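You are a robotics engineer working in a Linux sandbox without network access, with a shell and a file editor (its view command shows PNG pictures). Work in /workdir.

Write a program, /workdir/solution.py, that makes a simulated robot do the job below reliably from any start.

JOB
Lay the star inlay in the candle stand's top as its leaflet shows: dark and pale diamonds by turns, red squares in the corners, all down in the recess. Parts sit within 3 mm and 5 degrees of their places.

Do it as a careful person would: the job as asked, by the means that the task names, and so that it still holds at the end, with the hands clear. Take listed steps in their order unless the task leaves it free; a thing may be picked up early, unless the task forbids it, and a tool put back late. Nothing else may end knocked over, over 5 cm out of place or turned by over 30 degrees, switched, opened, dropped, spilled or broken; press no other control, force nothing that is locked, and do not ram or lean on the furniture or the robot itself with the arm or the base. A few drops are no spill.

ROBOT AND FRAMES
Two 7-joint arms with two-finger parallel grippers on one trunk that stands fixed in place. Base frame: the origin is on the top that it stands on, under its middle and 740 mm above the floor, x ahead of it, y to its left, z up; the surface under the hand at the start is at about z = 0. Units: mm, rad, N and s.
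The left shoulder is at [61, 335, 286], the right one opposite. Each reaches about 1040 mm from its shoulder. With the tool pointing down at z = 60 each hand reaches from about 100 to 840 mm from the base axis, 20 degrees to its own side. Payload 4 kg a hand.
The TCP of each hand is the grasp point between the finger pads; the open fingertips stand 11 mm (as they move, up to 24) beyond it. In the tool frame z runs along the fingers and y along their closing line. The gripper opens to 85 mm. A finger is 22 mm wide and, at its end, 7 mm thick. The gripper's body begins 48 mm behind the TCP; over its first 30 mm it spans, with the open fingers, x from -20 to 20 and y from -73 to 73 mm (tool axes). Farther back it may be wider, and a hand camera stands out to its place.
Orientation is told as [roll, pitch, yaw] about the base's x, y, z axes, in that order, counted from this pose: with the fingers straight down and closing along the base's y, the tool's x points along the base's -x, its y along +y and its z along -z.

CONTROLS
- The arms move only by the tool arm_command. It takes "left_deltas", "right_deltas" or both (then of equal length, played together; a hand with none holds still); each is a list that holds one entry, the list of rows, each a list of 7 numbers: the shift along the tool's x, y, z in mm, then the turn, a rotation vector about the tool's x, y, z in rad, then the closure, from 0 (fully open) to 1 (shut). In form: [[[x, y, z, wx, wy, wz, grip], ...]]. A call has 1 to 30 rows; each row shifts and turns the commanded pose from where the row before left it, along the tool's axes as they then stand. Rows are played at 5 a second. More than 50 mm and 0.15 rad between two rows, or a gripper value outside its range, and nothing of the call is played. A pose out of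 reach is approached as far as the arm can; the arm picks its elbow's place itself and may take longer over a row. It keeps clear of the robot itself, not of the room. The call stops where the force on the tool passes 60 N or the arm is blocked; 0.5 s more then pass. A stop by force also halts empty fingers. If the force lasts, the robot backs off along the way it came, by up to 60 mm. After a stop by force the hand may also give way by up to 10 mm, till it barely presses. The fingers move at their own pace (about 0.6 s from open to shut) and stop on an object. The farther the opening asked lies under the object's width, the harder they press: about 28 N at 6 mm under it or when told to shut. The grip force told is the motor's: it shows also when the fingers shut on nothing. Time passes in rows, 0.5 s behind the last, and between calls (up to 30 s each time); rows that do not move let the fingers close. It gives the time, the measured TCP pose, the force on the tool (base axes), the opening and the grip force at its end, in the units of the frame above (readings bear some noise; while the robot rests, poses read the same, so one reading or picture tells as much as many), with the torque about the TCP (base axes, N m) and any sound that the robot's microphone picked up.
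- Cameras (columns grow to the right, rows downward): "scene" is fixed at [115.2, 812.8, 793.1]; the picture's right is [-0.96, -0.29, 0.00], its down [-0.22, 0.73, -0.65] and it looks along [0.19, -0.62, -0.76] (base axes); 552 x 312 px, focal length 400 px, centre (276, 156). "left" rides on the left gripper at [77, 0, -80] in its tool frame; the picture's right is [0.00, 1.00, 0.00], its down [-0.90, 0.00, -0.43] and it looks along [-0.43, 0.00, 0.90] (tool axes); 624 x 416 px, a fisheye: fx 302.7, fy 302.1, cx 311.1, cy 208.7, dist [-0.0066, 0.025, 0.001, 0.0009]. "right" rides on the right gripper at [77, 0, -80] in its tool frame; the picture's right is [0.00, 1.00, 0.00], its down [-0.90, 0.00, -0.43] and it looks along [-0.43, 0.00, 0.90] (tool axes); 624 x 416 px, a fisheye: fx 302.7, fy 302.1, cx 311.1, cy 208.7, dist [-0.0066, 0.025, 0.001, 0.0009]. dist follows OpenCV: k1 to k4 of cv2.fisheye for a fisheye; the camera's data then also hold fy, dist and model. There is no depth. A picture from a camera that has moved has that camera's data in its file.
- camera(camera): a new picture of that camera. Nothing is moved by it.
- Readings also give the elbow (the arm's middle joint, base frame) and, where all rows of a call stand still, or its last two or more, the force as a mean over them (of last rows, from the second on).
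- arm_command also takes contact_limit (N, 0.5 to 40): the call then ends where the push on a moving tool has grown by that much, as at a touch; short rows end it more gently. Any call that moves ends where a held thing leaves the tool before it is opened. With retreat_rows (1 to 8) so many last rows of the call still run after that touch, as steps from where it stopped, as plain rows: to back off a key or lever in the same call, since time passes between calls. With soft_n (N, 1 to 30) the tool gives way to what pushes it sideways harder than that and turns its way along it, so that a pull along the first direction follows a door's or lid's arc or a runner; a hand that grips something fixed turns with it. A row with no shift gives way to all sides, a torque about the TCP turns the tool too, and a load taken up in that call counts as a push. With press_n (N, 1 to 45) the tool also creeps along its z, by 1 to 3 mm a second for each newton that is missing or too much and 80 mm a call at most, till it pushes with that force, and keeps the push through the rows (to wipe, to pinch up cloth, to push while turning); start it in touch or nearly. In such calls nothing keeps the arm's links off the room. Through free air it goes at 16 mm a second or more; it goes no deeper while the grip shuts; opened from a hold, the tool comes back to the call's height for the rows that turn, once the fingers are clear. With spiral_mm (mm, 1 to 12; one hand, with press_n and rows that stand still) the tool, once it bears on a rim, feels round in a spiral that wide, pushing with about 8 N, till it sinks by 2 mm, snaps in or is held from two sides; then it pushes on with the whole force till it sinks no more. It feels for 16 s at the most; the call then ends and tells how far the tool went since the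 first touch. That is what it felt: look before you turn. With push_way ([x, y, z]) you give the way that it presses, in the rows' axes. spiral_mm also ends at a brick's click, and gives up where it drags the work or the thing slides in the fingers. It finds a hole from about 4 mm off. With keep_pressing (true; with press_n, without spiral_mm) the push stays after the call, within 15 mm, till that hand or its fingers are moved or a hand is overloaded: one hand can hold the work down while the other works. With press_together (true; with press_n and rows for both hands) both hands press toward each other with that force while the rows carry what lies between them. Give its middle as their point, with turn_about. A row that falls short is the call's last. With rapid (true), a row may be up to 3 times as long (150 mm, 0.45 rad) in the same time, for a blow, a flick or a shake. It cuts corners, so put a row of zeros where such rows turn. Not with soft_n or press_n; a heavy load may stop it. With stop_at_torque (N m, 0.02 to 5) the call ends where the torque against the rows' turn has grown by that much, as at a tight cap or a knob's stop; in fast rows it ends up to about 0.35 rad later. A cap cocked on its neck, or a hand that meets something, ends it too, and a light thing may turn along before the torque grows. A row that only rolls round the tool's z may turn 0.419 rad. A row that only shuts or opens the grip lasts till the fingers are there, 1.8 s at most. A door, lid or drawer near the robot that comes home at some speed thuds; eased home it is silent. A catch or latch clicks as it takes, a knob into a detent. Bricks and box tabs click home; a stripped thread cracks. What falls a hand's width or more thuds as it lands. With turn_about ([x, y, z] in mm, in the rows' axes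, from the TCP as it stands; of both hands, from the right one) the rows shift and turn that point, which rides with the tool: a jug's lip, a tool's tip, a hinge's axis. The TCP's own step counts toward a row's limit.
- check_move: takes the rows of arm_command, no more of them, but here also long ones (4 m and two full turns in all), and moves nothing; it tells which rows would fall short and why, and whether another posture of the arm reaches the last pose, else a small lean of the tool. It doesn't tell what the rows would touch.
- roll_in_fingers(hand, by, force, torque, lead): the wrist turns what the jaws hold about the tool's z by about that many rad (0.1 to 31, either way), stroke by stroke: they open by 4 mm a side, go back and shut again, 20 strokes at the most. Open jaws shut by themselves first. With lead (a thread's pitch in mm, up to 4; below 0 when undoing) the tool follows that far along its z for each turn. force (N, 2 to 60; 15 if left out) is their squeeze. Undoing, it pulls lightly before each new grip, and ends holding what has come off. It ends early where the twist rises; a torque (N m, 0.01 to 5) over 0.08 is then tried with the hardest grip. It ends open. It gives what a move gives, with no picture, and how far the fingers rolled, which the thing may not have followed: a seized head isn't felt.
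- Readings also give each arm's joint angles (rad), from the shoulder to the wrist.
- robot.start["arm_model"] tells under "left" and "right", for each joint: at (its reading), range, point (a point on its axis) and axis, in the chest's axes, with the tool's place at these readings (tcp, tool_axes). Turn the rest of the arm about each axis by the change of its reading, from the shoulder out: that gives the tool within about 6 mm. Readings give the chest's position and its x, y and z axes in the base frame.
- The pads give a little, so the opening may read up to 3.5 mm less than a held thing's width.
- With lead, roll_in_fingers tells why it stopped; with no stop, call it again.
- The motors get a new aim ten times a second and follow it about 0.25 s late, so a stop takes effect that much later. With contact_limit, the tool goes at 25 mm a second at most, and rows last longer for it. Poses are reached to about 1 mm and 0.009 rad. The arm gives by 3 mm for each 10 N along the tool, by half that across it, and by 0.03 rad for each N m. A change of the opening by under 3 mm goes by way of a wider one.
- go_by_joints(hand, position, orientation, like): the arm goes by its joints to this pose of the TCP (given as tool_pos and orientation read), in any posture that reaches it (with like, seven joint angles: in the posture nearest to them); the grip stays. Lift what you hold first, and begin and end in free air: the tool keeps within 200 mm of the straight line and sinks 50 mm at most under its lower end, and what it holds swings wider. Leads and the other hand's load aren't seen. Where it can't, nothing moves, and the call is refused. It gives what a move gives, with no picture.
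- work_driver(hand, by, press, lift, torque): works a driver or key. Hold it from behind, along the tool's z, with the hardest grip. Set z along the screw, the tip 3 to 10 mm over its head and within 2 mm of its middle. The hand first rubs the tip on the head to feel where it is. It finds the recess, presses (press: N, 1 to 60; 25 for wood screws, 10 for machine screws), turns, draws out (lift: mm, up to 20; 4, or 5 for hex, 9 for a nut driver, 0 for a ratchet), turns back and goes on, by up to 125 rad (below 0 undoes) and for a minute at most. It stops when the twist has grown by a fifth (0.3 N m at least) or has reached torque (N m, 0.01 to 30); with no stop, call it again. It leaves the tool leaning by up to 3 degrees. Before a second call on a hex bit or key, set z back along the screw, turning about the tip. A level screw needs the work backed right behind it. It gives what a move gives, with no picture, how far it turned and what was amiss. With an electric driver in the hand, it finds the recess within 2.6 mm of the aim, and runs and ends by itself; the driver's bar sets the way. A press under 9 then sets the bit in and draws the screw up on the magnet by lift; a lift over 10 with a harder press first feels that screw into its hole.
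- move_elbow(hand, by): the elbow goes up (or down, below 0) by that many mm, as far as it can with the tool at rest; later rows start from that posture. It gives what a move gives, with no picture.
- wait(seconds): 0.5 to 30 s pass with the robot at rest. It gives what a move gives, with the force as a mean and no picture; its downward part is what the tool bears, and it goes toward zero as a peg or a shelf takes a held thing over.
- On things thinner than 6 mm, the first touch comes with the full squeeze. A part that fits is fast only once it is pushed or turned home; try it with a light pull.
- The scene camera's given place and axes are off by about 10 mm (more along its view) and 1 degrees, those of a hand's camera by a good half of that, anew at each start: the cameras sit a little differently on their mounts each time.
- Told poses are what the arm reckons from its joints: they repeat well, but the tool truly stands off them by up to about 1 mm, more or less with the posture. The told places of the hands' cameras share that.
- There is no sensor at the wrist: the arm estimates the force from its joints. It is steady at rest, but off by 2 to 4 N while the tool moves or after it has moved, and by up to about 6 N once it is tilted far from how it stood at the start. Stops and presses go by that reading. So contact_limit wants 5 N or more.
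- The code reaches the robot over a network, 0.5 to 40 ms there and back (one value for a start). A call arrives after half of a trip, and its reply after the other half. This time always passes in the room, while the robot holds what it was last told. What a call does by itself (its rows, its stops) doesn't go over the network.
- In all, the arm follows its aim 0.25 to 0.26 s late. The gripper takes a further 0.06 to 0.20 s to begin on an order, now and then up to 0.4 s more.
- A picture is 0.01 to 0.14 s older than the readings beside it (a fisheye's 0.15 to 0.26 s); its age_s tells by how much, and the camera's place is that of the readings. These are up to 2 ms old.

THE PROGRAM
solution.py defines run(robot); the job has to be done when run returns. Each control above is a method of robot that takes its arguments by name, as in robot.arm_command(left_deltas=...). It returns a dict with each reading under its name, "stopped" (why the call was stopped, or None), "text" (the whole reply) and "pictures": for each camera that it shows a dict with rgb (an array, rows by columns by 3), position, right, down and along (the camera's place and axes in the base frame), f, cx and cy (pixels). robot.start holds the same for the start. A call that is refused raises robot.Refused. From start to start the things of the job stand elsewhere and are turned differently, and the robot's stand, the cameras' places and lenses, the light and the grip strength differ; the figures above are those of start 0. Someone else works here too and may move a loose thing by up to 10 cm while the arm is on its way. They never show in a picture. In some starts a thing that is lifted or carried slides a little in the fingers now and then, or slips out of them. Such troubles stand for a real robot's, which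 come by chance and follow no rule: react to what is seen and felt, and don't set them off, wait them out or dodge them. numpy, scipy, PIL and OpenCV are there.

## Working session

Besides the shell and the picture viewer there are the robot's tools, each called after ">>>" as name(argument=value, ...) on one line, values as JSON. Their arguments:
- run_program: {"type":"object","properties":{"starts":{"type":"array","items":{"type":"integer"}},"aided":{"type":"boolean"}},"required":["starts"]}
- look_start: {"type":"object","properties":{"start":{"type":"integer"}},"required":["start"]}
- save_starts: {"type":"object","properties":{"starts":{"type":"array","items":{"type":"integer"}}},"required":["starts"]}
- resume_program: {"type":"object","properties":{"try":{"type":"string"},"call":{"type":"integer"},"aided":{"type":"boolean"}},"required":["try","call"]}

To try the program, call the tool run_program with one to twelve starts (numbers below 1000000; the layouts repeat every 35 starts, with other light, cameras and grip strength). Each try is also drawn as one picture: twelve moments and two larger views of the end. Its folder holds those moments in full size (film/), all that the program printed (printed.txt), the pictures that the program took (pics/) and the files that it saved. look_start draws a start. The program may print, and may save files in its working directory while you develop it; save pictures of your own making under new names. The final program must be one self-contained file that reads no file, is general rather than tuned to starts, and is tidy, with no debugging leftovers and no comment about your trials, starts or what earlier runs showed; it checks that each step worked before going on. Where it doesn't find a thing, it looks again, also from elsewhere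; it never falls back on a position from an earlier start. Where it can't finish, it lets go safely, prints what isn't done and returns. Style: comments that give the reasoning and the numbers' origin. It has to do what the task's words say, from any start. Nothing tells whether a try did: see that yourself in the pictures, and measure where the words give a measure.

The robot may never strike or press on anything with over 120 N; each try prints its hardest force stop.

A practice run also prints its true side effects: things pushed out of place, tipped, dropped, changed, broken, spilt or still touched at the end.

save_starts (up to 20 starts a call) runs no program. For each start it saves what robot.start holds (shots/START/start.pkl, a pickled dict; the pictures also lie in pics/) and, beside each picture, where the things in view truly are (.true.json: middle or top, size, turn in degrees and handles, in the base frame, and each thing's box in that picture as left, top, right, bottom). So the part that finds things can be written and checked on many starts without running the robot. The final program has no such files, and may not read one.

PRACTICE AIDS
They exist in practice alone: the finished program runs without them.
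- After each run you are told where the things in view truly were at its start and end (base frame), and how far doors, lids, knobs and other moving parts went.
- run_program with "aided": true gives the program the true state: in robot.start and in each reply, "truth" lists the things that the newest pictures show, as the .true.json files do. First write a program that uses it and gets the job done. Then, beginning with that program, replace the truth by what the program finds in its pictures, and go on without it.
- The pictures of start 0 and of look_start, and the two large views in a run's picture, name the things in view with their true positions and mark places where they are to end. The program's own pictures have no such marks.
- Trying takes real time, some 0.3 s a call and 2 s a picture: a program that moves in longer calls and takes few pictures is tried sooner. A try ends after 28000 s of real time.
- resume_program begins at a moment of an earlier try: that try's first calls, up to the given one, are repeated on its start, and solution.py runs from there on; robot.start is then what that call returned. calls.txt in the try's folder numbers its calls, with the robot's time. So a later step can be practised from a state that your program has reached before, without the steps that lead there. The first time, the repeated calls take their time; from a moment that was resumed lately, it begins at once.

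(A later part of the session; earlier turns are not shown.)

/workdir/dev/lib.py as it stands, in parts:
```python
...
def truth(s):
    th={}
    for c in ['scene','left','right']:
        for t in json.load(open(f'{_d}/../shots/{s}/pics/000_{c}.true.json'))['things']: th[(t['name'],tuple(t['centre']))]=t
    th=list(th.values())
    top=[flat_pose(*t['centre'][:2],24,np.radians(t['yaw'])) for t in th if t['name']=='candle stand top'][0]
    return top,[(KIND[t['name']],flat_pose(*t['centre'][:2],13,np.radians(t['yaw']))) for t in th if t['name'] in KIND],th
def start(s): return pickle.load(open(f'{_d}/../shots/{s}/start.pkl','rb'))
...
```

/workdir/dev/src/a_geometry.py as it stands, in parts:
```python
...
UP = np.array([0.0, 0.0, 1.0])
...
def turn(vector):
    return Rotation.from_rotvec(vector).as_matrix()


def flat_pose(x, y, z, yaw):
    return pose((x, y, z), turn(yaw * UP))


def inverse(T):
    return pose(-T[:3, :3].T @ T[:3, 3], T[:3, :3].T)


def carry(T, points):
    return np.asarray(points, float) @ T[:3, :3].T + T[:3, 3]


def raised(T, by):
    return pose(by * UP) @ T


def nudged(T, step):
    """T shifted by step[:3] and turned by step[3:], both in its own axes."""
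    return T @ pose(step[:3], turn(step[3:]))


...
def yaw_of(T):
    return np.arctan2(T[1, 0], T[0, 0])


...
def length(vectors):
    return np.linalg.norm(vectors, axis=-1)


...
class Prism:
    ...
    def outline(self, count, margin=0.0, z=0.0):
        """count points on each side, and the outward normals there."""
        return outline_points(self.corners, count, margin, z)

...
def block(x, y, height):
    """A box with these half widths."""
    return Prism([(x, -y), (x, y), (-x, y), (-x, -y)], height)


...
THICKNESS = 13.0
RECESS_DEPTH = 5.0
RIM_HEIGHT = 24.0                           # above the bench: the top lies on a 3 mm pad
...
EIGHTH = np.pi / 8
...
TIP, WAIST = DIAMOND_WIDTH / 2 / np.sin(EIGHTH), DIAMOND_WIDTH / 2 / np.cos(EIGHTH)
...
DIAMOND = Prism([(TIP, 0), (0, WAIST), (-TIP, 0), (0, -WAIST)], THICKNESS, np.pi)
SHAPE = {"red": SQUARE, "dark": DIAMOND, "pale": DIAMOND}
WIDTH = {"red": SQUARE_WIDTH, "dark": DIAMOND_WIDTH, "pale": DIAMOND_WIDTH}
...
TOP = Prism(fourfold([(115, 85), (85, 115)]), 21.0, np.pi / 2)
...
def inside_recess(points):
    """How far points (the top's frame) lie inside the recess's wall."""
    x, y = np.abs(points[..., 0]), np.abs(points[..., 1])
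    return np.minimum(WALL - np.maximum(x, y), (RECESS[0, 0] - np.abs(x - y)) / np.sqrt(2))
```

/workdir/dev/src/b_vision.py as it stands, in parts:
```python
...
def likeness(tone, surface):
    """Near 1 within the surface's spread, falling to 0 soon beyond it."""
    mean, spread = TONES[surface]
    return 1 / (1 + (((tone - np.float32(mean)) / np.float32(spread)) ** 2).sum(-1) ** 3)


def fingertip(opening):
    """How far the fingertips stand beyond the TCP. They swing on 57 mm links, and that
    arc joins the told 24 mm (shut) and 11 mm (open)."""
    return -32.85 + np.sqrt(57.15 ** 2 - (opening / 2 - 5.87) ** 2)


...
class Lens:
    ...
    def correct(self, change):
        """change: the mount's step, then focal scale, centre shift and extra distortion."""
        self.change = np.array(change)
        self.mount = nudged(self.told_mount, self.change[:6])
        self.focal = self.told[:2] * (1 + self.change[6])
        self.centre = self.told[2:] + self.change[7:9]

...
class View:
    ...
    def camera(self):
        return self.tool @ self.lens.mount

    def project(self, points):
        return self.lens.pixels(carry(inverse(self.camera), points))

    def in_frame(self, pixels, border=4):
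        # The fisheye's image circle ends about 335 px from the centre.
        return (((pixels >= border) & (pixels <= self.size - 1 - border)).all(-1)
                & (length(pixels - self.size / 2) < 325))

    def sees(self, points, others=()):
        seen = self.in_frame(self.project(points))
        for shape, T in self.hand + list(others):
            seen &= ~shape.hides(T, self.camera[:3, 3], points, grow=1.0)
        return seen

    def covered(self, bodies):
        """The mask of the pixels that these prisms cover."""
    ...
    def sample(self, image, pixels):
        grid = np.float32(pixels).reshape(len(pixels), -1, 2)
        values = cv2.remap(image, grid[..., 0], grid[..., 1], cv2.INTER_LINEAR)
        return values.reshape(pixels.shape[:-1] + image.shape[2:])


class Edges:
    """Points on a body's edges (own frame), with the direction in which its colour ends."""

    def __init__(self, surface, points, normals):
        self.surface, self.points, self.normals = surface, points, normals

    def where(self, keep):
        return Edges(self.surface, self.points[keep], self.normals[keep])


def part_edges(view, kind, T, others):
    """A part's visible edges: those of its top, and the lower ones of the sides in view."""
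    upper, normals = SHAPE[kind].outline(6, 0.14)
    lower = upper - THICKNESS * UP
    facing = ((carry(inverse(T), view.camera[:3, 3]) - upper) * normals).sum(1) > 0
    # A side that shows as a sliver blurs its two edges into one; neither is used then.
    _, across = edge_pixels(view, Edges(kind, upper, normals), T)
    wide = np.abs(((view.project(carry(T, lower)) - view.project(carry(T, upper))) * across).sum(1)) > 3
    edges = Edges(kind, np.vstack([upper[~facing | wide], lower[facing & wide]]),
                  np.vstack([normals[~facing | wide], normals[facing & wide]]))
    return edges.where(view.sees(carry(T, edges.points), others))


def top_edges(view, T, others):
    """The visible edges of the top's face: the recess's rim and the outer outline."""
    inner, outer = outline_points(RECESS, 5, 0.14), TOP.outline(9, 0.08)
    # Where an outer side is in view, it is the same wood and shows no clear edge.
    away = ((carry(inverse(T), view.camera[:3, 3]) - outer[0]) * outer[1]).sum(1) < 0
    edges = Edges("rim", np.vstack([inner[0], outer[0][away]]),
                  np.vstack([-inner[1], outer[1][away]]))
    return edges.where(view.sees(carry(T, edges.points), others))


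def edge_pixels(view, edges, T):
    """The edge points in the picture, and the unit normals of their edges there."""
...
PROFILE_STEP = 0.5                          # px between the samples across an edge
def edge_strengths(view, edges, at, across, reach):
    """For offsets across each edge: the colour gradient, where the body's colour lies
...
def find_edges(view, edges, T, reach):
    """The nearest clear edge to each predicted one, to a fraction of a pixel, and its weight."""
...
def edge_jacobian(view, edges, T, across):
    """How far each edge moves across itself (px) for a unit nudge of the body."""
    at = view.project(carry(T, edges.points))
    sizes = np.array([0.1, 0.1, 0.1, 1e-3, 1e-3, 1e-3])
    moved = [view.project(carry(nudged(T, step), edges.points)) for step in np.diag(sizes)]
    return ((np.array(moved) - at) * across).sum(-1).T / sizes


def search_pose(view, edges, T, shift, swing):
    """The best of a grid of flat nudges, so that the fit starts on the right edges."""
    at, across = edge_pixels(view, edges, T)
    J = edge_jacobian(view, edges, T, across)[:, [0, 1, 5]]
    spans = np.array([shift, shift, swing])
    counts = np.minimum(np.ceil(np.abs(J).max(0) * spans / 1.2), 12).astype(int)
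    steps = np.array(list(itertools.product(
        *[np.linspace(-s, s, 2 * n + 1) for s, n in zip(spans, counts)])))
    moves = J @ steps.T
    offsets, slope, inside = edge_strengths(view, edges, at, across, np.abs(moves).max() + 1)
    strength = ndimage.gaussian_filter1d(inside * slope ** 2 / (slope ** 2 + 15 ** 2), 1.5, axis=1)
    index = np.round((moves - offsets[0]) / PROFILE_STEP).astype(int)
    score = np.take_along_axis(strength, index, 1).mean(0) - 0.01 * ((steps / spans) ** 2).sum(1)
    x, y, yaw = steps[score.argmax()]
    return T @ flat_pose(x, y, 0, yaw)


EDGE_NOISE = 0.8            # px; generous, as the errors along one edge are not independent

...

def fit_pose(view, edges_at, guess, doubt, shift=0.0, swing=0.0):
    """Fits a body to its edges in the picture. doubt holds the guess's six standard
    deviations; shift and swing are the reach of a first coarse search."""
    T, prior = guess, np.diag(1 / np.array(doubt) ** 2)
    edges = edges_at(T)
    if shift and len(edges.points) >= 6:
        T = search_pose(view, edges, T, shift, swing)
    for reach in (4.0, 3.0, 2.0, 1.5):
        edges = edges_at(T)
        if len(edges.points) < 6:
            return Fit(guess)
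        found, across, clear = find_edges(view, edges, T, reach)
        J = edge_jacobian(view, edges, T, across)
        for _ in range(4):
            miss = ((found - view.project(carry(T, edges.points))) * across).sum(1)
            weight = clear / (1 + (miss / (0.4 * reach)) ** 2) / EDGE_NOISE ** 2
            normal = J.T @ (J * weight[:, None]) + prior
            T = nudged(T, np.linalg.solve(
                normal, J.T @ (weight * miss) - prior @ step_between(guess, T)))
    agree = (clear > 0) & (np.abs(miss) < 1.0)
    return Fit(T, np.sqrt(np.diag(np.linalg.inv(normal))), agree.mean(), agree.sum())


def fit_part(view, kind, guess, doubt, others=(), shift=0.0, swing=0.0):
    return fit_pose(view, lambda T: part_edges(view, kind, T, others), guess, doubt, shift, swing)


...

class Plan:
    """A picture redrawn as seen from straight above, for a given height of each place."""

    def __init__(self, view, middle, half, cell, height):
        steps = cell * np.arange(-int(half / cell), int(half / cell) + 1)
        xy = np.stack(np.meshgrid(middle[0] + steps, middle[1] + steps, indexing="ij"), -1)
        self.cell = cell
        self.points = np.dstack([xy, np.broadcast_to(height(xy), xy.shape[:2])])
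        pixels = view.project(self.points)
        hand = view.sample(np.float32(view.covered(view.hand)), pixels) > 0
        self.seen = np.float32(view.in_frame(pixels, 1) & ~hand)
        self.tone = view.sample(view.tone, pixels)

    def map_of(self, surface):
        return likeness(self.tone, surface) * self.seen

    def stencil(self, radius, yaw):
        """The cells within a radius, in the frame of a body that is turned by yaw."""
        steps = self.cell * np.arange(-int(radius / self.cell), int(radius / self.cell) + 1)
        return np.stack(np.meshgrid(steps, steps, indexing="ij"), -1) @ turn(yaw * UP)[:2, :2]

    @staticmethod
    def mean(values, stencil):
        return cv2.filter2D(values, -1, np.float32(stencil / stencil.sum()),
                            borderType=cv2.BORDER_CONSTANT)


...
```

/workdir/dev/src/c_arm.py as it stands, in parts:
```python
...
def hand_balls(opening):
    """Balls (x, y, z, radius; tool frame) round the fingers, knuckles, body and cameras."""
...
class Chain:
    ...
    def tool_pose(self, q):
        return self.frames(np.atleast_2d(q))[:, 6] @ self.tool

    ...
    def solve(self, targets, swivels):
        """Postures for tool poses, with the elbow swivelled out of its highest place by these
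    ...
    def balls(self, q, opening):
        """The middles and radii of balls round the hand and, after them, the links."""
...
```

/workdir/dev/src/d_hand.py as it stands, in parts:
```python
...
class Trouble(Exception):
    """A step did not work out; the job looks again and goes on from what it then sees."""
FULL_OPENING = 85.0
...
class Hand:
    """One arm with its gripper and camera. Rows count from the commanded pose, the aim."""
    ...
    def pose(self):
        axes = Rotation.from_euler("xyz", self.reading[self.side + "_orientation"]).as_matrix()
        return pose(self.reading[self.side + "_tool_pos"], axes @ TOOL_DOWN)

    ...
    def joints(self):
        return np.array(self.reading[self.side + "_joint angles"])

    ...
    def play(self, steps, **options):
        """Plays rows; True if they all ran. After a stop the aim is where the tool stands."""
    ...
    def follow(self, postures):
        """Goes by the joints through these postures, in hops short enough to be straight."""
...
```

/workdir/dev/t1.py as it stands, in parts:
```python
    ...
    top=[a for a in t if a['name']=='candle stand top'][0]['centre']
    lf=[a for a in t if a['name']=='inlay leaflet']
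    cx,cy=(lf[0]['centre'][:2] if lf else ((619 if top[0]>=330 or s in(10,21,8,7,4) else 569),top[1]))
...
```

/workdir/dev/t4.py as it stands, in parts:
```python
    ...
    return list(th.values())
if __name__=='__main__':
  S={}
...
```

```bash
cd /workdir; cat > dev/src/e_room.py <<'E'


# --------------------------------------------------------------------------------------
# Keeping clear of the room
# --------------------------------------------------------------------------------------

TALLEST = 330.0             # the leaflets stand 265 high, the furniture beside the bench 320
OVER_WORK = 50.0            # clears a part that lies on laid ones (45), yet a fall is short


def rod(start, end, radius):
    """Balls that fill a rod."""
    middles = np.linspace(start, end, int(length(np.subtract(end, start)) / (0.6 * radius)) + 2)
    return np.c_[middles, np.full(len(middles), radius)]


def gaps(middles, radii, balls):
    """The least gap between each stack of balls and a set of standing ones."""
    squares = ((middles ** 2).sum(-1)[..., None] - 2 * middles @ balls[:, :3].T
               + (balls[:, :3] ** 2).sum(1))
    return ((np.sqrt(np.abs(squares)) - balls[:, 3]).min(-1) - radii).min(-1)


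class Room:
    """A floor plan with the height up to which something may stand in each cell. A line of
    sight that ends on the bare bench or on the work passes through free air, and all the
    rest counts as taken; so the leaflet and the furniture need not be recognised."""

    CELL = 5.0
    CORNER = np.array([-300.0, -1100.0])
    LEVELS = (0.0, 20.0, 45.0, 80.0, 130.0, 200.0)

    def __init__(self, hands):
        self.hands = hands
        self.xy = self.CORNER + self.CELL * np.moveaxis(np.mgrid[:250, :450], 0, -1)
        # The robot's middle post, with its foot and its plate.
        self.post = np.vstack([rod((0, 0, 0), (0, 0, 70), 57), rod((-85, 0, 92), (62, 0, 92), 42),
                               rod((0, 0, 110), (-90, 0, 400), 28)])
        self.forget()

    def forget(self):
        self.height = np.full(self.xy.shape[:2], TALLEST)
        self.layers = None

    def at_level(self, z):
        return np.dstack([self.xy, np.full(self.xy.shape[:2], z)])

    def carve(self, view, top, parts):
        """Takes in a picture. Gives the cells that lie in its frame, seen steeply enough."""
        bare = likeness(view.tone, "bench") > 0.5
        if top is not None:
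            round_top = view.covered([(block(260, 260, 1), raised(top, -RIM_HEIGHT))])
            bare |= (likeness(view.tone, "pad") > 0.5) & round_top
            bare |= view.covered([(TOP, top)] + parts)
        hand = view.covered(view.hand)
        # Closing bridges the blurred rims of parts and the bench's scratches; opening then
        # drops chance specks of the bench's colour on other things.
        bare = cv2.morphologyEx(np.uint8(bare & ~hand), cv2.MORPH_CLOSE, np.ones((7, 7)))
        bare = np.float32(cv2.morphologyEx(bare, cv2.MORPH_OPEN, np.ones((7, 7))))
        eye = view.camera[:3, 3]
        away = length(self.xy - eye[:2])
        for level in self.LEVELS[::-1]:
            pixels = view.project(self.at_level(level))
            framed = view.in_frame(pixels) & (away < 1.8 * (eye[2] - level))
            self.height[framed & (view.sample(bare, pixels) > 0.9) & (self.height > level)] = level
        self.layers = None
        return framed & (view.sample(np.float32(hand), pixels) == 0) & (away < eye[2])

    def clearance(self, points):
        """How far points lie from all that may stand on the bench; below zero inside it."""
        if self.layers is None:
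            self.layers = []
            for level, upto in zip(self.LEVELS, self.LEVELS[1:] + (TALLEST,)):
                taken = cv2.morphologyEx(np.uint8(self.height > level), cv2.MORPH_OPEN, np.ones((3, 3)))
                outside, inside = (cv2.distanceTransform(m, cv2.DIST_L2, 5) for m in (1 - taken, taken))
                self.layers.append((upto, self.CELL * (outside - inside)))
        cells = np.round((points[..., :2] - self.CORNER) / self.CELL).astype(int)
        i, j = np.moveaxis(np.clip(cells, 0, np.array(self.height.shape) - 1), -1, 0)
        least = np.inf
        for upto, distances in self.layers:
            beside, above = distances[i, j], points[..., 2] - upto
            least = np.minimum(least, np.hypot(np.maximum(beside, 0), np.maximum(above, 0))
                               + np.minimum(np.maximum(beside, above), 0))
        return least

    def risk(self, hand, q, opening, with_other=True):
        """What postures cost for their nearness to things. The robot's own parts are known,
        so touching them is ruled out. Unseen room may well be empty; it is only dear."""
        middles, radii = hand.chain.balls(q, opening)
        own = len(hand_balls(opening))
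        standing = [self.post]
        for each in self.hands:
            shoulder = each.chain.shoulder
            column = np.vstack([rod(shoulder * (1, 1, 0), shoulder, 47), np.r_[shoulder, 62]])
            if each is hand:
                gap = gaps(middles[:, :own], radii[:own], column)
                continue
            standing.append(column)
            if with_other:
                theirs, their_radii = each.chain.balls(each.joints[None], FULL_OPENING)
                standing.append(np.c_[theirs[0], their_radii + 15])
        gap = np.minimum(gap, gaps(middles, radii, np.vstack(standing)))
        upper_arm = length(middles[:, :own, None] - middles[:, None, -3:]) - radii[-1]
        gap = np.minimum(gap, (upper_arm.min(2) - radii[:own]).min(1))
        # The robot's columns and post are in the plan too, but less exactly.
        free = self.clearance(middles) - radii
        for foot in [np.zeros(2)] + [each.chain.shoulder[:2] for each in self.hands]:
            free[length(middles[..., :2] - foot) < 85 + radii] = np.inf
        return (np.where(gap < 4, np.inf, (np.maximum(0, 30 - gap) / 18) ** 2)
                + (np.maximum(0, 12 - free.min(1)) / 14) ** 2)

    def postures(self, hand, targets, opening, with_other=True):
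        """For each tool pose its best posture, and that one's cost."""
        swivels = np.radians([0, 12, -12, 25, -25, 40, -40, 60, -60])
        q, cost = hand.chain.solve(np.repeat(targets, len(swivels), 0), np.tile(swivels, len(targets)))
        fine = np.isfinite(cost)
        if fine.any():
            cost[fine] += self.risk(hand, q[fine], opening, with_other)
        best = cost.reshape(len(targets), -1).argmin(1) + len(swivels) * np.arange(len(targets))
        return q[best], cost[best]

    def legs(self, hand, starts, goals, opening, lowest):
        """The worst risk on each straight joint move, and its cost all told."""
        shares = np.linspace(0, 1, 20)[:, None]
        q = (starts[:, None] + shares * (goals - starts)[:, None]).reshape(-1, 7)
        tool = hand.chain.tool_pose(q)
        tips = (tool[:, :3, 3] + 24 * tool[:, :3, 2]).reshape(-1, len(shares), 3)
        risk = np.minimum(self.risk(hand, q, opening), 1000).reshape(-1, len(shares))
        risk += (np.maximum(0, lowest - tips[..., 2]) / 3) ** 2
        travel = length(np.diff(tips, axis=1)).sum(1)
        return risk.max(1), (risk.max(1) + risk.mean(1) * travel / 150 + travel / 300
                             + np.abs(goals - starts).max(1) / 3)

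    def way(self, hand, start, goal, opening, lowest, depth=2):
        """The postures to go through to the goal, with the fingertips above lowest: straight,
        or by the cheapest of a grid of detours."""
        ends = np.array([start, goal])
        worst, cost = self.legs(hand, ends[:1], ends[1:], opening, lowest)
        unavoidable = self.legs(hand, ends, ends, opening, lowest)[0].max()
        if worst[0] < unavoidable + 0.5:
            return [goal]
        if depth:
            along = hand.chain.tool_pose(start + np.array([[0.05], [0.5], [0.95]]) * (goal - start))
            offsets = itertools.product((0, -100, 100), (0, -100, 100), (0, 25, 110, 300))
            vias = np.concatenate([pose(offset) @ along for offset in offsets])
            q, own = self.postures(hand, vias, opening)
            q, own = q[np.isfinite(own)], own[np.isfinite(own)]
            if len(q):
                total = 0.2 * own + sum(self.legs(hand, *np.broadcast_arrays(*pair), opening, lowest)[1]
                                        for pair in ((start, q), (q, goal)))
                if total.min() < cost[0]:
                    via = q[total.argmin()]
                    return (self.way(hand, start, via, opening, lowest, depth - 1)
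                            + self.way(hand, via, goal, opening, lowest, depth - 1))
        if worst[0] > unavoidable + 12:
            raise Trouble(f"the {hand.side} arm has no free way")
        return [goal]

    def travel(self, hand, goal, hanging=0.0):
        """Takes the hand to a posture, with a load that hangs so far beyond its fingertips."""
        hand.follow(self.way(hand, hand.joints, goal, hand.opening, OVER_WORK + hanging))
E
cat > dev/src/f_grips.py <<'E'


# --------------------------------------------------------------------------------------
# Gripping a part by two opposite sides
# --------------------------------------------------------------------------------------

APPROACH_PLAY = 11.0        # the fingers come down this much wider than the part
RELEASE_PLAY = 6.0          # and let go by this much; a change under 3 would swing wider
SHALLOW = 6.0               # a laid part stands 8 over the rim, which the fingertips must clear
DEEP = 9.5                  # for a part that is only to be moved on the bench


def finger_points(opening):
    """Points (tool frame) on the ends of both fingers: 22 x 7 pads, then their holders."""
    tip, half = fingertip(opening), opening / 2
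    points = [(x, half + y, tip - z) for x in np.linspace(-11, 11, 9) for y in (0, 7) for z in (0, 5)]
    points += [(x, half + y, tip - z) for x in (-11, 11) for y in (0, 3.5, 7) for z in (0, 10, 15, 21)]
    points += [(x, half + 15, tip - z) for x in (-12, 0, 12) for z in (12, 22)]
    return np.vstack([points, np.array(points) * (1, -1, 1)])


def in_poses(poses, points):
    """The points as carried by each of a stack of poses."""
    return np.einsum("nab,kb->nka", poses[:, :3, :3], points) + poses[:, None, :3, 3]


def gap_to_work(points, top, bodies):
    """For each stack of points, the least gap to the bench's pad, the top and these parts."""
    local = carry(inverse(top), points)
    rim = np.maximum(np.maximum(TOP.outside(local), inside_recess(local)), local[..., 2])
    floor = np.maximum(TOP.outside(local), local[..., 2] + RECESS_DEPTH)
    gap = np.minimum(np.minimum(rim, floor), points[..., 2])
    middle = points.reshape(-1, 3).mean(0)
    reach = length(points - middle).max() + 60
    for shape, T in bodies:
        if length(T[:3, 3] - middle) < reach:
            local = carry(inverse(T), points)
            gap = np.minimum(gap, np.maximum(shape.outside(local), local[..., 2]))
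    return gap.min(-1)


def finger_gap(kind, tools, play, top, bodies):
    """The fingers' least gap at these tool poses, shut on a part or open by play."""
    points = np.vstack([finger_points(WIDTH[kind] - 1), finger_points(WIDTH[kind] + play)])
    return gap_to_work(in_poses(tools, points), top, bodies)


def pad_area(kind, grips):
    """How many square mm of the pads face each other across the part, for tool poses in its frame."""
    x, z = np.mgrid[-10.5:11, 0.5:20].reshape(2, -1)
    held = True
    for side in (-1, 1):
        pad = np.c_[x, np.full(len(x), side * (WIDTH[kind] / 2 - 0.5)), fingertip(WIDTH[kind]) - z]
        points = in_poses(grips, pad)
        held &= (SHAPE[kind].outside(points) < 0) & (np.abs(points[..., 2] + THICKNESS / 2) < THICKNESS / 2)
    return held.sum(1)


def grips_of(kind, depth, tilts):
    """Tool poses in a part's frame, and their costs. The tool may lean about its closing
    line, which keeps the pads flat on the sides and brings places near the arm's foot into
    reach, and it may sit off the middle, to keep a finger clear of a neighbour."""
    grips, costs = [], []
    for normal, tilt, shift in itertools.product(SHAPE[kind].normals, tilts, (0, 4, -4, 7.5, -7.5, 11, -11)):
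        y = np.r_[normal, 0]
        upright = np.c_[np.cross(y, -UP), y, -UP]
        axes = upright @ turn((0, tilt, 0))
        tip = shift * upright[:, 0] - (depth - 11 * abs(np.sin(tilt))) * UP
        grips.append(pose(tip - fingertip(WIDTH[kind]) * axes[:, 2], axes))
        # A lean that lowers the camera gives it a flatter view, so it costs more.
        costs.append((5 if tilt > 0 else 2.5) * abs(tilt) + (shift / 14) ** 2)
    grips = np.array(grips)
    area = pad_area(kind, grips)
    keep = area >= 25
    return grips[keep], np.array(costs)[keep] + np.maximum(0, 1 - area[keep] / 70) * 3


def backed_off(tools, by):
    """Tool poses raised by so much, along the tool's own line."""
    tools = np.array(tools)
    tools[..., :3, 3] += by * tools[..., :3, 2] / tools[..., 2:3, 2]
    return tools
E
cd dev; cat > t7.py <<'E'
# feasibility of picks and places in all layouts, with a true-geometry stand-in for the map
from lib import *
class Rob: pass
def rig(s):
    r=Rob();r.start=start(s);H=[Hand(r,'left'),Hand(r,'right')];room=Room(H)
    top,parts,th=truth(s)
    lf=[t for t in th if t['name']=='inlay leaflet'][0];dx,dy=lf['centre'][0]-616,lf['centre'][1]-141
    x,y=room.xy[...,0]-dx,room.xy[...,1]-dy
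    free=(x>-95)&(x<725)&(y<535)&(y>-700)&~((x>520)&(np.abs(y-141)<210))
    for f in [(0,0,60),(60,330,50),(60,-330,50)]: free&=length(room.xy-f[:2])>f[2]
    room.height[free]=0
    return H,room,top,parts
def slots():
    out=[]
    for k in range(4): out.append(('red',flat_pose(0,0,0,k*np.pi/2)@flat_pose(50.7+.6,50.7+.6,8,0)))
    for k in range(4): out.append(('dark',flat_pose(0,0,0,k*np.pi/2+EIGHTH)@flat_pose(38.8+1.3,0,8,0)))
    for k in range(4): out.append(('pale',flat_pose(0,0,0,k*np.pi/2+3*EIGHTH)@flat_pose(38.8,0,8,0)))
    return out
tilts=np.radians([0,-10,10,-18,18,-26,26,-35])
G={k:grips_of(k,SHALLOW,tilts) for k in SHAPE};GD={k:grips_of(k,DEEP,np.radians([0,-15,15,-30,30,-42,42,-52])) for k in SHAPE}
if __name__=='__main__':
  print({k:len(v[0]) for k,v in G.items()})
  for s in range(35):
    H,room,top,parts=rig(s);t=time.time()
    S=slots();line=f'{s:2d} top {top[:2,3]} '
    for h in H:
        o=[]
        for i,(k,P) in enumerate(S):
            g,c=G[k];tools=top@P@g
            others=[(SHAPE[kk],top@PP) for j,(kk,PP) in enumerate(S) if j!=i and ['red','dark','pale'].index(kk)<=['red','dark','pale'].index(k)]
            if k=='pale': tools=raised(tools,6.7)
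            ok=finger_gap(k,tools,RELEASE_PLAY,top,others)>.6
            cc=room.postures(h,tools[ok],WIDTH[k]+6,False)[1]+c[ok]
            j=cc.argmin();o.append((cc[j],np.degrees(np.arccos(-tools[ok][j][2,2]))))
        w=max(o);line+=f'| {h.side[0]} worst place {w[0]:.1f} tilt {w[1]:.0f} '
    bad=[]
    for i,(k,P) in enumerate(parts):
        r=[]
        for h in H:
            g,c=GD[k];tools=P@g
            ok=finger_gap(k,tools,APPROACH_PLAY,top,[(SHAPE[kk],PP) for j,(kk,PP) in enumerate(parts) if j!=i])>1
            cc=room.postures(h,tools[ok],WIDTH[k]+11,False)[1]+c[ok];j=cc.argmin()
            r.append((round(cc[j],1),round(np.degrees(np.arccos(-tools[ok][j][2,2])))))
        if r[0][0]>3: bad.append(f'{k[0]}({P[0,3]:.0f},{P[1,3]:.0f}) L{r[0][0]}/{r[0][1]} R{r[1][0]}')
    print(line,'; '.join(bad),f'{time.time()-t:.0f}s')
E
python3 t7.py
```

```text
{'red': 224, 'dark': 144, 'pale': 144}/workdir/dev/t7.py:34: RuntimeWarning: invalid value encountered in arccos
  j=cc.argmin();o.append((cc[j],np.degrees(np.arccos(-tools[ok][j][2,2]))))
/workdir/dev/t7.py:43: RuntimeWarning: invalid value encountered in arccos
  r.append((round(cc[j],1),round(np.degrees(np.arccos(-tools[ok][j][2,2])))))
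Traceback (most recent call last):
  File "/workdir/dev/t7.py", line 43, in <module>
    r.append((round(cc[j],1),round(np.degrees(np.arccos(-tools[ok][j][2,2])))))
                             ~~~~~^^^^^^^^^^^^^^^^^^^^^^^^^^^^^^^^^^^^^^^^^^^
ValueError: cannot convert float NaN to integer
```

```bash
cd /workdir/dev; sed -i 's/np.arccos(-tools\[ok\]\[j\]\[2,2\])/np.arccos(min(1,-tools[ok][j][2,2]))/g' t7.py; python3 t7.py | sed 's/np.float64//g'
```

```text
{'red': 224, 'dark': 144, 'pale': 144}
 0 top [340. 195.] | l worst place 1.1 tilt 0 | r worst place 0.8 tilt 0  d(86,440) L4.2/52 Rinf; p(309,510) L10.6/0 Rinf 4s
 1 top [256. 205.] | l worst place 2.5 tilt 26 | r worst place 0.8 tilt 0  d(153,402) L3.2/30 R5.1 5s
 2 top [340. 195.] | l worst place 1.1 tilt 0 | r worst place 0.8 tilt 0   4s
 3 top [213. 144.] | l worst place 2.9 tilt 18 | r worst place 0.7 tilt 0   4sTraceback (most recent call last):
  File "/workdir/dev/t7.py", line 24, in <module>
    H,room,top,parts=rig(s);t=time.time()
                     ~~~^^^
  File "/workdir/dev/t7.py", line 7, in rig
    lf=[t for t in th if t['name']=='inlay leaflet'][0];dx,dy=lf['centre'][0]-616,lf['centre'][1]-141
       ~~~~~~~~~~~~~~~~~~~~~~~~~~~~~~~~~~~~~~~~~~~~~^^^
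IndexError: list index out of range
```

```bash
cd /workdir/dev; python3 - <<'E'
from lib import *
for s in range(35):
    top,parts,th=truth(s)
    print(s,[(t['name'][:8],t['centre'][:2],t.get('yaw')) for t in th if t['name'] in('inlay leaflet','retaining ring')])
E
```

```text
0 [('inlay le', [616.0, 141.0], -91.0), ('retainin', [347.0, -165.0], -90.0)]
1 [('inlay le', [621.0, 208.0], -91.0), ('retainin', [347.0, -165.0], -90.0)]
2 [('inlay le', [616.0, 170.0], -91.0), ('retainin', [347.0, -165.0], -90.0)]
3 [('inlay le', [559.0, 120.0], -89.0), ('retainin', [297.0, -215.0], -90.0)]
4 [('retainin', [347.0, 135.0], -90.0)]
5 [('retainin', [347.0, 135.0], -90.0)]
6 [('inlay le', [617.0, 179.0], -88.0), ('retainin', [347.0, -165.0], -90.0)]
7 [('inlay le', [619.0, 495.0], -90.0), ('retainin', [347.0, 135.0], -90.0)]
8 [('retainin', [347.0, 135.0], -90.0)]
9 [('retainin', [297.0, 185.0], -90.0)]
10 [('retainin', [347.0, -165.0], -90.0), ('inlay le', [609.0, 169.0], -89.0)]
11 [('inlay le', [599.0, 95.0], -84.0), ('retainin', [347.0, -215.0], -90.0)]
12 [('retainin', [347.0, 135.0], -90.0)]
13 [('inlay le', [619.0, 495.0], -90.0), ('retainin', [347.0, 135.0], -90.0)]
14 [('inlay le', [569.0, 145.0], -90.0), ('retainin', [297.0, -215.0], -90.0)]
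15 [('retainin', [347.0, 135.0], -90.0)]
16 [('inlay le', [554.0, 115.0], -86.0), ('retainin', [297.0, -215.0], -90.0)]
17 [('retainin', [297.0, 185.0], -90.0)]
18 [('retainin', [347.0, -165.0], -90.0), ('inlay le', [626.0, 206.0], -90.0)]
19 [('retainin', [347.0, -165.0], -90.0), ('inlay le', [619.0, 202.0], -92.0)]
20 [('inlay le', [556.0, 145.0], -90.0), ('retainin', [297.0, -215.0], -90.0)]
21 [('retainin', [347.0, 135.0], -90.0)]
22 [('retainin', [347.0, -165.0], -90.0), ('inlay le', [619.0, 195.0], -90.0)]
23 [('retainin', [347.0, -165.0], -90.0), ('inlay le', [610.0, 209.0], -94.0)]
24 [('inlay le', [619.0, 195.0], -90.0), ('retainin', [347.0, -165.0], -90.0)]
25 [('retainin', [297.0, 185.0], -90.0)]
26 [('retainin', [347.0, -165.0], -90.0)]
27 [('inlay le', [570.0, 146.0], -90.0), ('retainin', [297.0, -215.0], -90.0)]
28 [('retainin', [347.0, -165.0], -90.0), ('inlay le', [619.0, 207.0], -89.0)]
29 [('retainin', [347.0, -165.0], -90.0)]
30 [('inlay le', [551.0, 449.0], -88.0), ('retainin', [297.0, 85.0], -90.0)]
31 [('retainin', [297.0, 185.0], -90.0)]
32 [('retainin', [297.0, 185.0], -90.0)]
33 [('retainin', [297.0, 85.0], -90.0)]
34 [('retainin', [297.0, 185.0], -90.0)]
```

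```bash
cd /workdir/dev; python3 - <<'E'
s=open('t7.py').read()
s=s.replace("""lf=[t for t in th if t['name']=='inlay leaflet'][0];dx,dy=lf['centre'][0]-616,lf['centre'][1]-141""","""rg=[t for t in th if t['name']=='retaining ring'][0];dx,dy=rg['centre'][0]-347,rg['centre'][1]+165
    lf=([t['centre'] for t in th if t['name']=='inlay leaflet']+[(619+dx,195+dy)])[0]""")
s=s.replace("~((x>520)&(np.abs(y-141)<210))","~((x+dx>lf[0]-96)&(np.abs(y+dy-lf[1])<210))")
open('t7.py','w').write(s)
E
python3 t7.py | sed 's/np.float64//g'
```

```text
{'red': 224, 'dark': 144, 'pale': 144}
 0 top [340. 195.] | l worst place 1.1 tilt 0 | r worst place 0.8 tilt 0  d(86,440) L4.2/52 Rinf; p(309,510) L10.6/0 Rinf 4s
 1 top [256. 205.] | l worst place 2.5 tilt 26 | r worst place 0.8 tilt 0  d(153,402) L5.6/52 R5.1; r(541,492) L3.3/30 Rinf 4s
 2 top [340. 195.] | l worst place 1.1 tilt 0 | r worst place 0.8 tilt 0   4s
 3 top [213. 144.] | l worst place 2.9 tilt 18 | r worst place 0.7 tilt 0  d(130,413) L3.2/52 R3.7 4s
 4 top [370. 510.] | l worst place 0.9 tilt 0 | r worst place inf tilt 0   3s
 5 top [333. 493.] | l worst place 1.1 tilt 0 | r worst place inf tilt 0   3s
 6 top [374. 186.] | l worst place 0.9 tilt 0 | r worst place 0.9 tilt 0  d(150,425) L48.6/30 Rinf; d(70,123) L3.1/15 R0.0 4s
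 7 top [224. 501.] | l worst place 3.2 tilt 26 | r worst place inf tilt 0   3s
 8 top [286. 514.] | l worst place 2.0 tilt 0 | r worst place inf tilt 0  p(311,818) L4.2/42 Rinf 3s
 9 top [226. 564.] | l worst place 2.0 tilt 0 | r worst place inf tilt 0   3s
10 top [243. 209.] | l worst place 3.3 tilt 35 | r worst place 0.8 tilt 0  d(148,495) L6.6/42 Rinf 4s
11 top [319. 131.] | l worst place 1.0 tilt 0 | r worst place 0.7 tilt 0   4s
12 top [340. 495.] | l worst place 1.1 tilt 0 | r worst place inf tilt 0   4s
13 top [340. 495.] | l worst place 1.1 tilt 0 | r worst place inf tilt 0   4s
14 top [290. 145.] | l worst place 1.5 tilt 0 | r worst place 0.7 tilt 0  d(170,417) L27.8/30 Rinf 5s
15 top [340. 495.] | l worst place 1.1 tilt 0 | r worst place inf tilt 0   4s
16 top [263. 144.] | l worst place 2.5 tilt 10 | r worst place 0.7 tilt 0   4s
17 top [290. 545.] | l worst place 1.1 tilt 0 | r worst place inf tilt 0  p(236,861) L5.5/52 Rinf 4s
18 top [340. 195.] | l worst place 1.1 tilt 0 | r worst place 0.8 tilt 0  d(154,405) L28.2/30 Rinf 4s
19 top [340. 195.] | l worst place 1.1 tilt 0 | r worst place 0.8 tilt 0   4s
20 top [290. 145.] | l worst place 1.6 tilt 0 | r worst place 0.7 tilt 0   4s
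21 top [239. 496.] | l worst place 2.9 tilt 26 | r worst place inf tilt 0   4s
22 top [343. 201.] | l worst place 1.1 tilt 0 | r worst place 0.9 tilt 0  d(138,433) L50.9/30 R3.8 4s
23 top [340. 195.] | l worst place 1.1 tilt 0 | r worst place 0.8 tilt 0  p(353,486) L3.9/15 Rinf; r(614,496) L3.3/0 R28.3 4s
24 top [340. 195.] | l worst place 1.1 tilt 0 | r worst place 0.8 tilt 0   4s
25 top [290. 545.] | l worst place 1.1 tilt 0 | r worst place inf tilt 0   4s
26 top [340. 195.] | l worst place 1.1 tilt 0 | r worst place 0.8 tilt 0  d(33,434) L51.7/30 Rinf 4s
27 top [295. 136.] | l worst place 1.2 tilt 0 | r worst place 0.7 tilt 0  d(155,422) L66.8/30 R2.9; p(152,326) L10.8/42 R4.5 4s
28 top [340. 195.] | l worst place 1.1 tilt 0 | r worst place 0.8 tilt 0  d(145,365) L12.2/30 Rinf 4s
29 top [350. 192.] | l worst place 1.0 tilt 0 | r worst place 0.9 tilt 0  d(137,404) L45.6/30 Rinf 4s
30 top [284. 443.] | l worst place 2.5 tilt 26 | r worst place inf tilt 0   3s
31 top [293. 538.] | l worst place 1.2 tilt 0 | r worst place inf tilt 0   4s
32 top [290. 545.] | l worst place 1.1 tilt 0 | r worst place inf tilt 0   5s
33 top [290. 445.] | l worst place 2.5 tilt 26 | r worst place inf tilt 0  d(69,407) Linf/0 Rinf 4s
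34 top [289. 554.] | l worst place 1.1 tilt 0 | r worst place inf tilt 0   3s
```

```bash
cd /workdir; python3 - <<'E'
s=open('dev/src/b_vision.py').read()
a=s.index('class Edges:');b=s.index('def top_edges')
s=s[:a]+'''class Edges:
    """Points on a body's edges (own frame), with the direction in which its colour ends."""

    def __init__(self, surface, points, normals):
        self.surface, self.points, self.normals = surface, points, normals

    def where(self, keep):
        return Edges(self.surface, self.points[keep], self.normals[keep])

    def moved(self, T):
        return Edges(self.surface, carry(T, self.points), self.normals @ T[:3, :3].T)


def part_edges(view, kind, T, others, sunk=False):
    """A part's visible edges: those of its top, and the lower ones of the sides in view,
    unless it is sunk in the recess, whose wall may hide them."""
    upper, normals = SHAPE[kind].outline(6, 0.14)
    lower = upper - THICKNESS * UP
    facing = ((carry(inverse(T), view.camera[:3, 3]) - upper) * normals).sum(1) > 0
    # A side that shows as a sliver blurs its two edges into one; neither is used then.
    _, across = edge_pixels(view, Edges(kind, upper, normals), T)
    depth = ((view.project(carry(T, lower)) - view.project(carry(T, upper))) * across).sum(1)
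    wide = np.abs(depth) > 3
    edges = Edges(kind, np.vstack([upper, lower]), np.vstack([normals, normals]))
    edges = edges.where(np.r_[~facing | wide, facing & wide & (not sunk)])
    return edges.where(view.sees(carry(T, edges.points), others))


'''+s[b:]
a=s.index('def search_pose');b=s.index('EDGE_NOISE =')
s=s[:a]+'''def search_pose(view, edges, T, spans):
    """The best of a grid of nudges within the spans, so that the fit starts on the right edges."""
    at, across = edge_pixels(view, edges, T)
    J = edge_jacobian(view, edges, T, across)
    spans = np.array(spans, float)
    counts = np.minimum(np.ceil(np.abs(J).max(0) * spans / 1.2), 12).astype(int)
    steps = np.stack(np.meshgrid(*[np.linspace(-s, s, 2 * n + 1) for s, n in zip(spans, counts)]),
                     -1).reshape(-1, 6)
    moves = J @ steps.T
    offsets, slope, inside = edge_strengths(view, edges, at, across, np.abs(moves).max() + 1)
    strength = ndimage.gaussian_filter1d(inside * slope ** 2 / (slope ** 2 + 15 ** 2), 1.5, axis=1)
    index = np.round((moves - offsets[0]) / PROFILE_STEP).astype(int)
    score = (np.take_along_axis(strength, index, 1).mean(0)
             - 0.01 * ((steps / np.maximum(spans, 1e-9)) ** 2).sum(1))
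    return nudged(T, steps[score.argmax()])


def flat_spans(shift, swing):
    return shift, shift, 0, 0, 0, swing


'''+s[b:]
s=s.replace('''def fit_pose(view, edges_at, guess, doubt, shift=0.0, swing=0.0):
    """Fits a body to its edges in the picture. doubt holds the guess's six standard
    deviations; shift and swing are the reach of a first coarse search."""
    T, prior = guess, np.diag(1 / np.array(doubt) ** 2)
    edges = edges_at(T)
    if shift and len(edges.points) >= 6:
        T = search_pose(view, edges, T, shift, swing)
''','''def fit_pose(view, edges_at, guess, doubt, searches=()):
    """Fits a body to its edges in the picture. doubt holds the guess's six standard
    deviations; searches holds the six spans of each coarse search that comes first."""
    T, prior = guess, np.diag(1 / np.array(doubt) ** 2)
    for spans in searches:
        edges = edges_at(T)
        if len(edges.points) >= 6:
            T = search_pose(view, edges, T, spans)
''')
a=s.index('def fit_part');b=s.index('class Plan')
s=s[:a]+'''def fit_part(view, kind, guess, doubt, others=(), searches=(), sunk=False):
    return fit_pose(view, lambda T: part_edges(view, kind, T, others, sunk), guess, doubt, searches)


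def fit_top(view, guess, doubt, others=(), searches=()):
    return fit_pose(view, lambda T: top_edges(view, T, others), guess, doubt, searches)


def fit_held(view, kind, held, widely):
    """Where a part sits in the fingers (tool frame). The pads fix it across them; it can only
    slide along them, sink, and pivot about the closing line, so the fit works in those axes."""
    closing = held[1, :2]
    aligned = flat_pose(0, 0, 0, np.arctan2(closing[1], closing[0]) - np.pi / 2)
    back = inverse(aligned)
    searches = [(9, 0, 5, 0, 0.25, 0), (2.5, 0, 1.5, 0, 0.07, 0)] if widely else [(1.5, 0, 1, 0, 0, 0)]
    fit = fit_pose(view, lambda T: part_edges(view, kind, T @ back, ()).moved(back),
                   view.tool @ held @ aligned, (5, 1, 3, 0.006, 0.2 if widely else 0.02, 0.02), searches)
    fit.T = inverse(view.tool) @ fit.T @ back
    return fit


def calibrate(lens, views, tops):
    """Finds the camera's true place on the hand and its optics from pictures of the top, taken
    with the hand turned differently; tops holds its fit in each. Gives the top's one true
    pose, and by how many mm the pictures still disagree at worst."""
    # The spreads: the mount and the arm's poses as the robot's data sheet has them, the
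    # optics within 2 %, and the top level on its pad.
    spread = np.r_[6, 6, 6, 0.012, 0.012, 0.012, 0.02, 5, 5, 0.02, 20, 20, 0.3, 0.002, 0.002, 0.05,
                   np.tile([0.3, 0.3, 0.3, 0.001, 0.001, 0.001], len(views))]
    level = flat_pose(*tops[0][:2, 3], RIM_HEIGHT, yaw_of(tops[0]))
    values = np.r_[lens.change, np.zeros(len(spread) - 10)]

    def misses(values):
        lens.correct(values[:10])
        top, out = nudged(level, values[10:16]), [values / spread]
        for view, slip, (points, found, across, weight) in zip(views, values[16:].reshape(-1, 6), matches):
            camera = nudged(view.tool, slip) @ lens.mount
            miss = ((found - lens.pixels(carry(inverse(camera) @ top, points))) * across).sum(1)
            out.append(miss * weight)
        return np.concatenate(out)

    for _ in range(2):
        matches = []
        for view, T in zip(views, tops):
            edges = top_edges(view, T, ())
            found, across, clear = find_edges(view, edges, T, 2.0)
            miss = ((found - view.project(carry(T, edges.points))) * across).sum(1)
            weight = np.sqrt(clear / (1 + (miss / 0.6) ** 2)) / EDGE_NOISE
            matches.append((edges.points, found, across, weight))
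        values = optimize.least_squares(misses, values, x_scale=spread).x
        lens.correct(values[:10])
        top = nudged(level, values[10:16])
        tops = [fit_top(view, top, (2, 2, 2, 0.01, 0.01, 0.01)).T for view in views]
    return top, length(values[16:].reshape(-1, 6)[:, :3]).max()


'''+s[b:]
open('dev/src/b_vision.py','w').write(s)

s=open('dev/src/f_grips.py').read()
a=s.index('def finger_gap');b=s.index('def pad_area')
s=s[:a]+s[b:]
a=s.index('def grips_of');b=s.index('def backed_off')
s=s[:a]+'''def finger_gap(tools, openings, top, bodies):
    """The fingers' least gap to the work at these tool poses, over these openings."""
    points = np.vstack([finger_points(opening) for opening in openings])
    return gap_to_work(in_poses(tools, points), top, bodies)


def leaning_grip(closing, width, depth, tilt, shift):
    """The tool's pose in a part's frame. The tool may lean about its closing line, which
    keeps the pads flat on the sides and brings places near the arm's foot into reach, and
    it may sit off the middle. depth is that of the fingertips' lower corners."""
    y = np.r_[closing, 0]
    upright = np.c_[np.cross(y, -UP), y, -UP]
    axes = upright @ turn((0, tilt, 0))
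    tip = shift * upright[:, 0] - (depth - 11 * abs(np.sin(tilt))) * UP
    return pose(tip - fingertip(width) * axes[:, 2], axes)


def lean_cost(tilt):
    """A lean that lowers the camera gives it a flatter view, so it costs more."""
    return (5 if tilt > 0 else 2.5) * abs(tilt)


class Grips:
    """Ways to grip one kind of part: tool poses in its frame, and their costs."""

    def __init__(self, poses, costs, width, opening):
        self.poses, self.costs = np.array(poses), np.array(costs)
        self.width, self.opening = width, opening


def side_grips(kind, depth, tilts, shifts):
    ways = list(itertools.product(SHAPE[kind].normals, np.radians(tilts), shifts))
    poses = np.array([leaning_grip(n, WIDTH[kind], depth, tilt, shift) for n, tilt, shift in ways])
    area = pad_area(kind, poses)
    costs = [lean_cost(tilt) + (shift / 14) ** 2 for _, tilt, shift in ways] + 3 * np.maximum(0, 1 - area / 70)
    return Grips(poses[area >= 25], costs[area >= 25], WIDTH[kind], WIDTH[kind] + APPROACH_PLAY)


def laying_grips(kind):
    """Grips to lay a part with. The shifts keep a dark diamond's inner finger off the square."""
    return side_grips(kind, LAYING_DEPTH[kind], (0, -10, 10, -18, 18, -26, 26, -34),
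                      (0, 4, -4, 7.5, -7.5, 11, -11))


def moving_grips(kind):
    """Grips that only have to move a part out of an awkward place: deeper, leaning more, also
    askew (the part turns as the fingers shut) and, for a diamond, from tip to tip."""
    tilts = (0, -15, 15, -30, 30, -42, 42, -52)
    straight = side_grips(kind, MOVING_DEPTH, tilts, (0, 6, -6))
    skews = (-0.2, 0.2, -0.39, 0.39)
    kinds = [straight, Grips(np.concatenate([flat_pose(0, 0, 0, skew) @ straight.poses for skew in skews]),
                             np.concatenate([straight.costs + 1 + 3 * abs(skew) for skew in skews]),
                             straight.width, straight.opening + 12)]
    if SHAPE[kind] is DIAMOND:
        ways = list(itertools.product(((1, 0), (-1, 0)), np.radians(tilts)))
        kinds.append(Grips([leaning_grip(n, 2 * TIP, MOVING_DEPTH, tilt, 7 * np.sin(tilt)) for n, tilt in ways],
                           [3 + lean_cost(tilt) for _, tilt in ways], 2 * TIP, FULL_OPENING))
    return kinds


'''+s[b:]
s=s.replace('''SHALLOW = 6.0               # a laid part stands 8 over the rim, which the fingertips must clear
DEEP = 9.5                  # for a part that is only to be moved on the bench
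''','''# A laid part stands 8 over the rim, which the fingertips must clear. A pale diamond has
# neighbours on both pairs of sides, so it falls the last bit: as far as it is gripped deep.
LAYING_DEPTH = {"red": 7.0, "dark": 7.0, "pale": 5.5}
MOVING_DEPTH = 9.5
''')
open('dev/src/f_grips.py','w').write(s)
E
cd dev; cat > t8.py <<'E'
from lib import *
class Rob: pass
def rig(s):
    r=Rob();r.start=start(s);H=[Hand(r,'left'),Hand(r,'right')];room=Room(H)
    top,parts,th=truth(s)
    rg=[t for t in th if t['name']=='retaining ring'][0];dx,dy=rg['centre'][0]-347,rg['centre'][1]+165
    lf=([t['centre'] for t in th if t['name']=='inlay leaflet']+[(619+dx,195+dy)])[0]
    x,y=room.xy[...,0]-dx,room.xy[...,1]-dy
    free=(x>-95)&(x<725)&(y<535)&(y>-700)&~((x+dx>lf[0]-96)&(np.abs(y+dy-lf[1])<210))
    for f in [(0,0,60),(60,330,50),(60,-330,50)]: free&=length(room.xy-f[:2])>f[2]
    room.height[free]=0
    return H,room,top,parts
if __name__=='__main__':
  G={k:moving_grips(k) for k in SHAPE}
  print({k:[len(g.poses) for g in v] for k,v in G.items()})
  g=leaning_grip((1,0),76,9.5,-.7,7*np.sin(-.7));p=carry(g,finger_points(76));print(p[p[:,2].argmin()])
  for s in range(35):
    H,room,top,parts=rig(s);t=time.time();h=H[0];bad=[]
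    for i,(k,P) in enumerate(parts):
        r=[]
        for g in G[k]:
            tools=P@g.poses
            ok=finger_gap(tools,[g.width,g.opening],top,[(SHAPE[kk],PP) for j,(kk,PP) in enumerate(parts) if j!=i])>1
            if not ok.any(): r.append('-');continue
            cc=room.postures(h,tools[ok],g.opening,False)[1]+g.costs[ok];j=cc.argmin()
            r.append('%.1f/%.0f'%(cc[j],np.degrees(np.arccos(min(1,-tools[ok][j][2,2])))))
            if len(r)==1 and cc[j]<3: break
        else: bad.append(f'{k[0]}({P[0,3]:.0f},{P[1,3]:.0f}) '+' '.join(r))
    if bad: print(s,'; '.join(bad))
E
python3 t8.py
```

```text
{'red': [96, 384], 'dark': [76, 304, 16], 'pale': [76, 304, 16]}
[38.   3.9 -9.5]
0 d(86,440) 4.2/52 4.6/52 62.9/30; p(309,510) 11.9/0 10.9/52 5.7/30
1 d(153,402) 5.8/52 4.8/52 4.8/42; r(541,492) 3.2/30 4.0/15
3 d(130,413) 3.2/52 4.1/42 76.8/30
6 d(150,425) 51.0/30 5.4/52 4.9/42; d(70,123) 3.1/15 3.9/15 5.0/42
8 p(311,818) 5.5/42 5.7/42 6.5/30
10 d(148,495) 7.1/52 5.2/52 45.7/15
14 d(170,417) 31.0/30 5.7/30 5.3/42
15 d(94,407) 3.0/42 4.1/42 4.9/42
17 p(236,861) 5.9/42 4.8/15 5.2/15
18 d(154,405) 31.2/30 5.4/52 4.9/42
22 d(138,433) 51.0/30 5.3/52 4.9/42
23 p(353,486) 3.9/15 3.4/15 4.0/15; r(614,496) 3.4/0 4.5/0
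26 d(33,434) 51.9/30 20.7/42 106.6/42
27 d(155,422) 72.5/30 4.9/52 6.0/42; p(152,326) 10.9/42 3.9/42 4.8/42
28 d(145,365) 13.2/30 5.6/42 5.0/42
29 d(137,404) 50.1/30 5.3/52 4.8/42
33 d(69,407) inf/0 6.3/52 4.8/42
```

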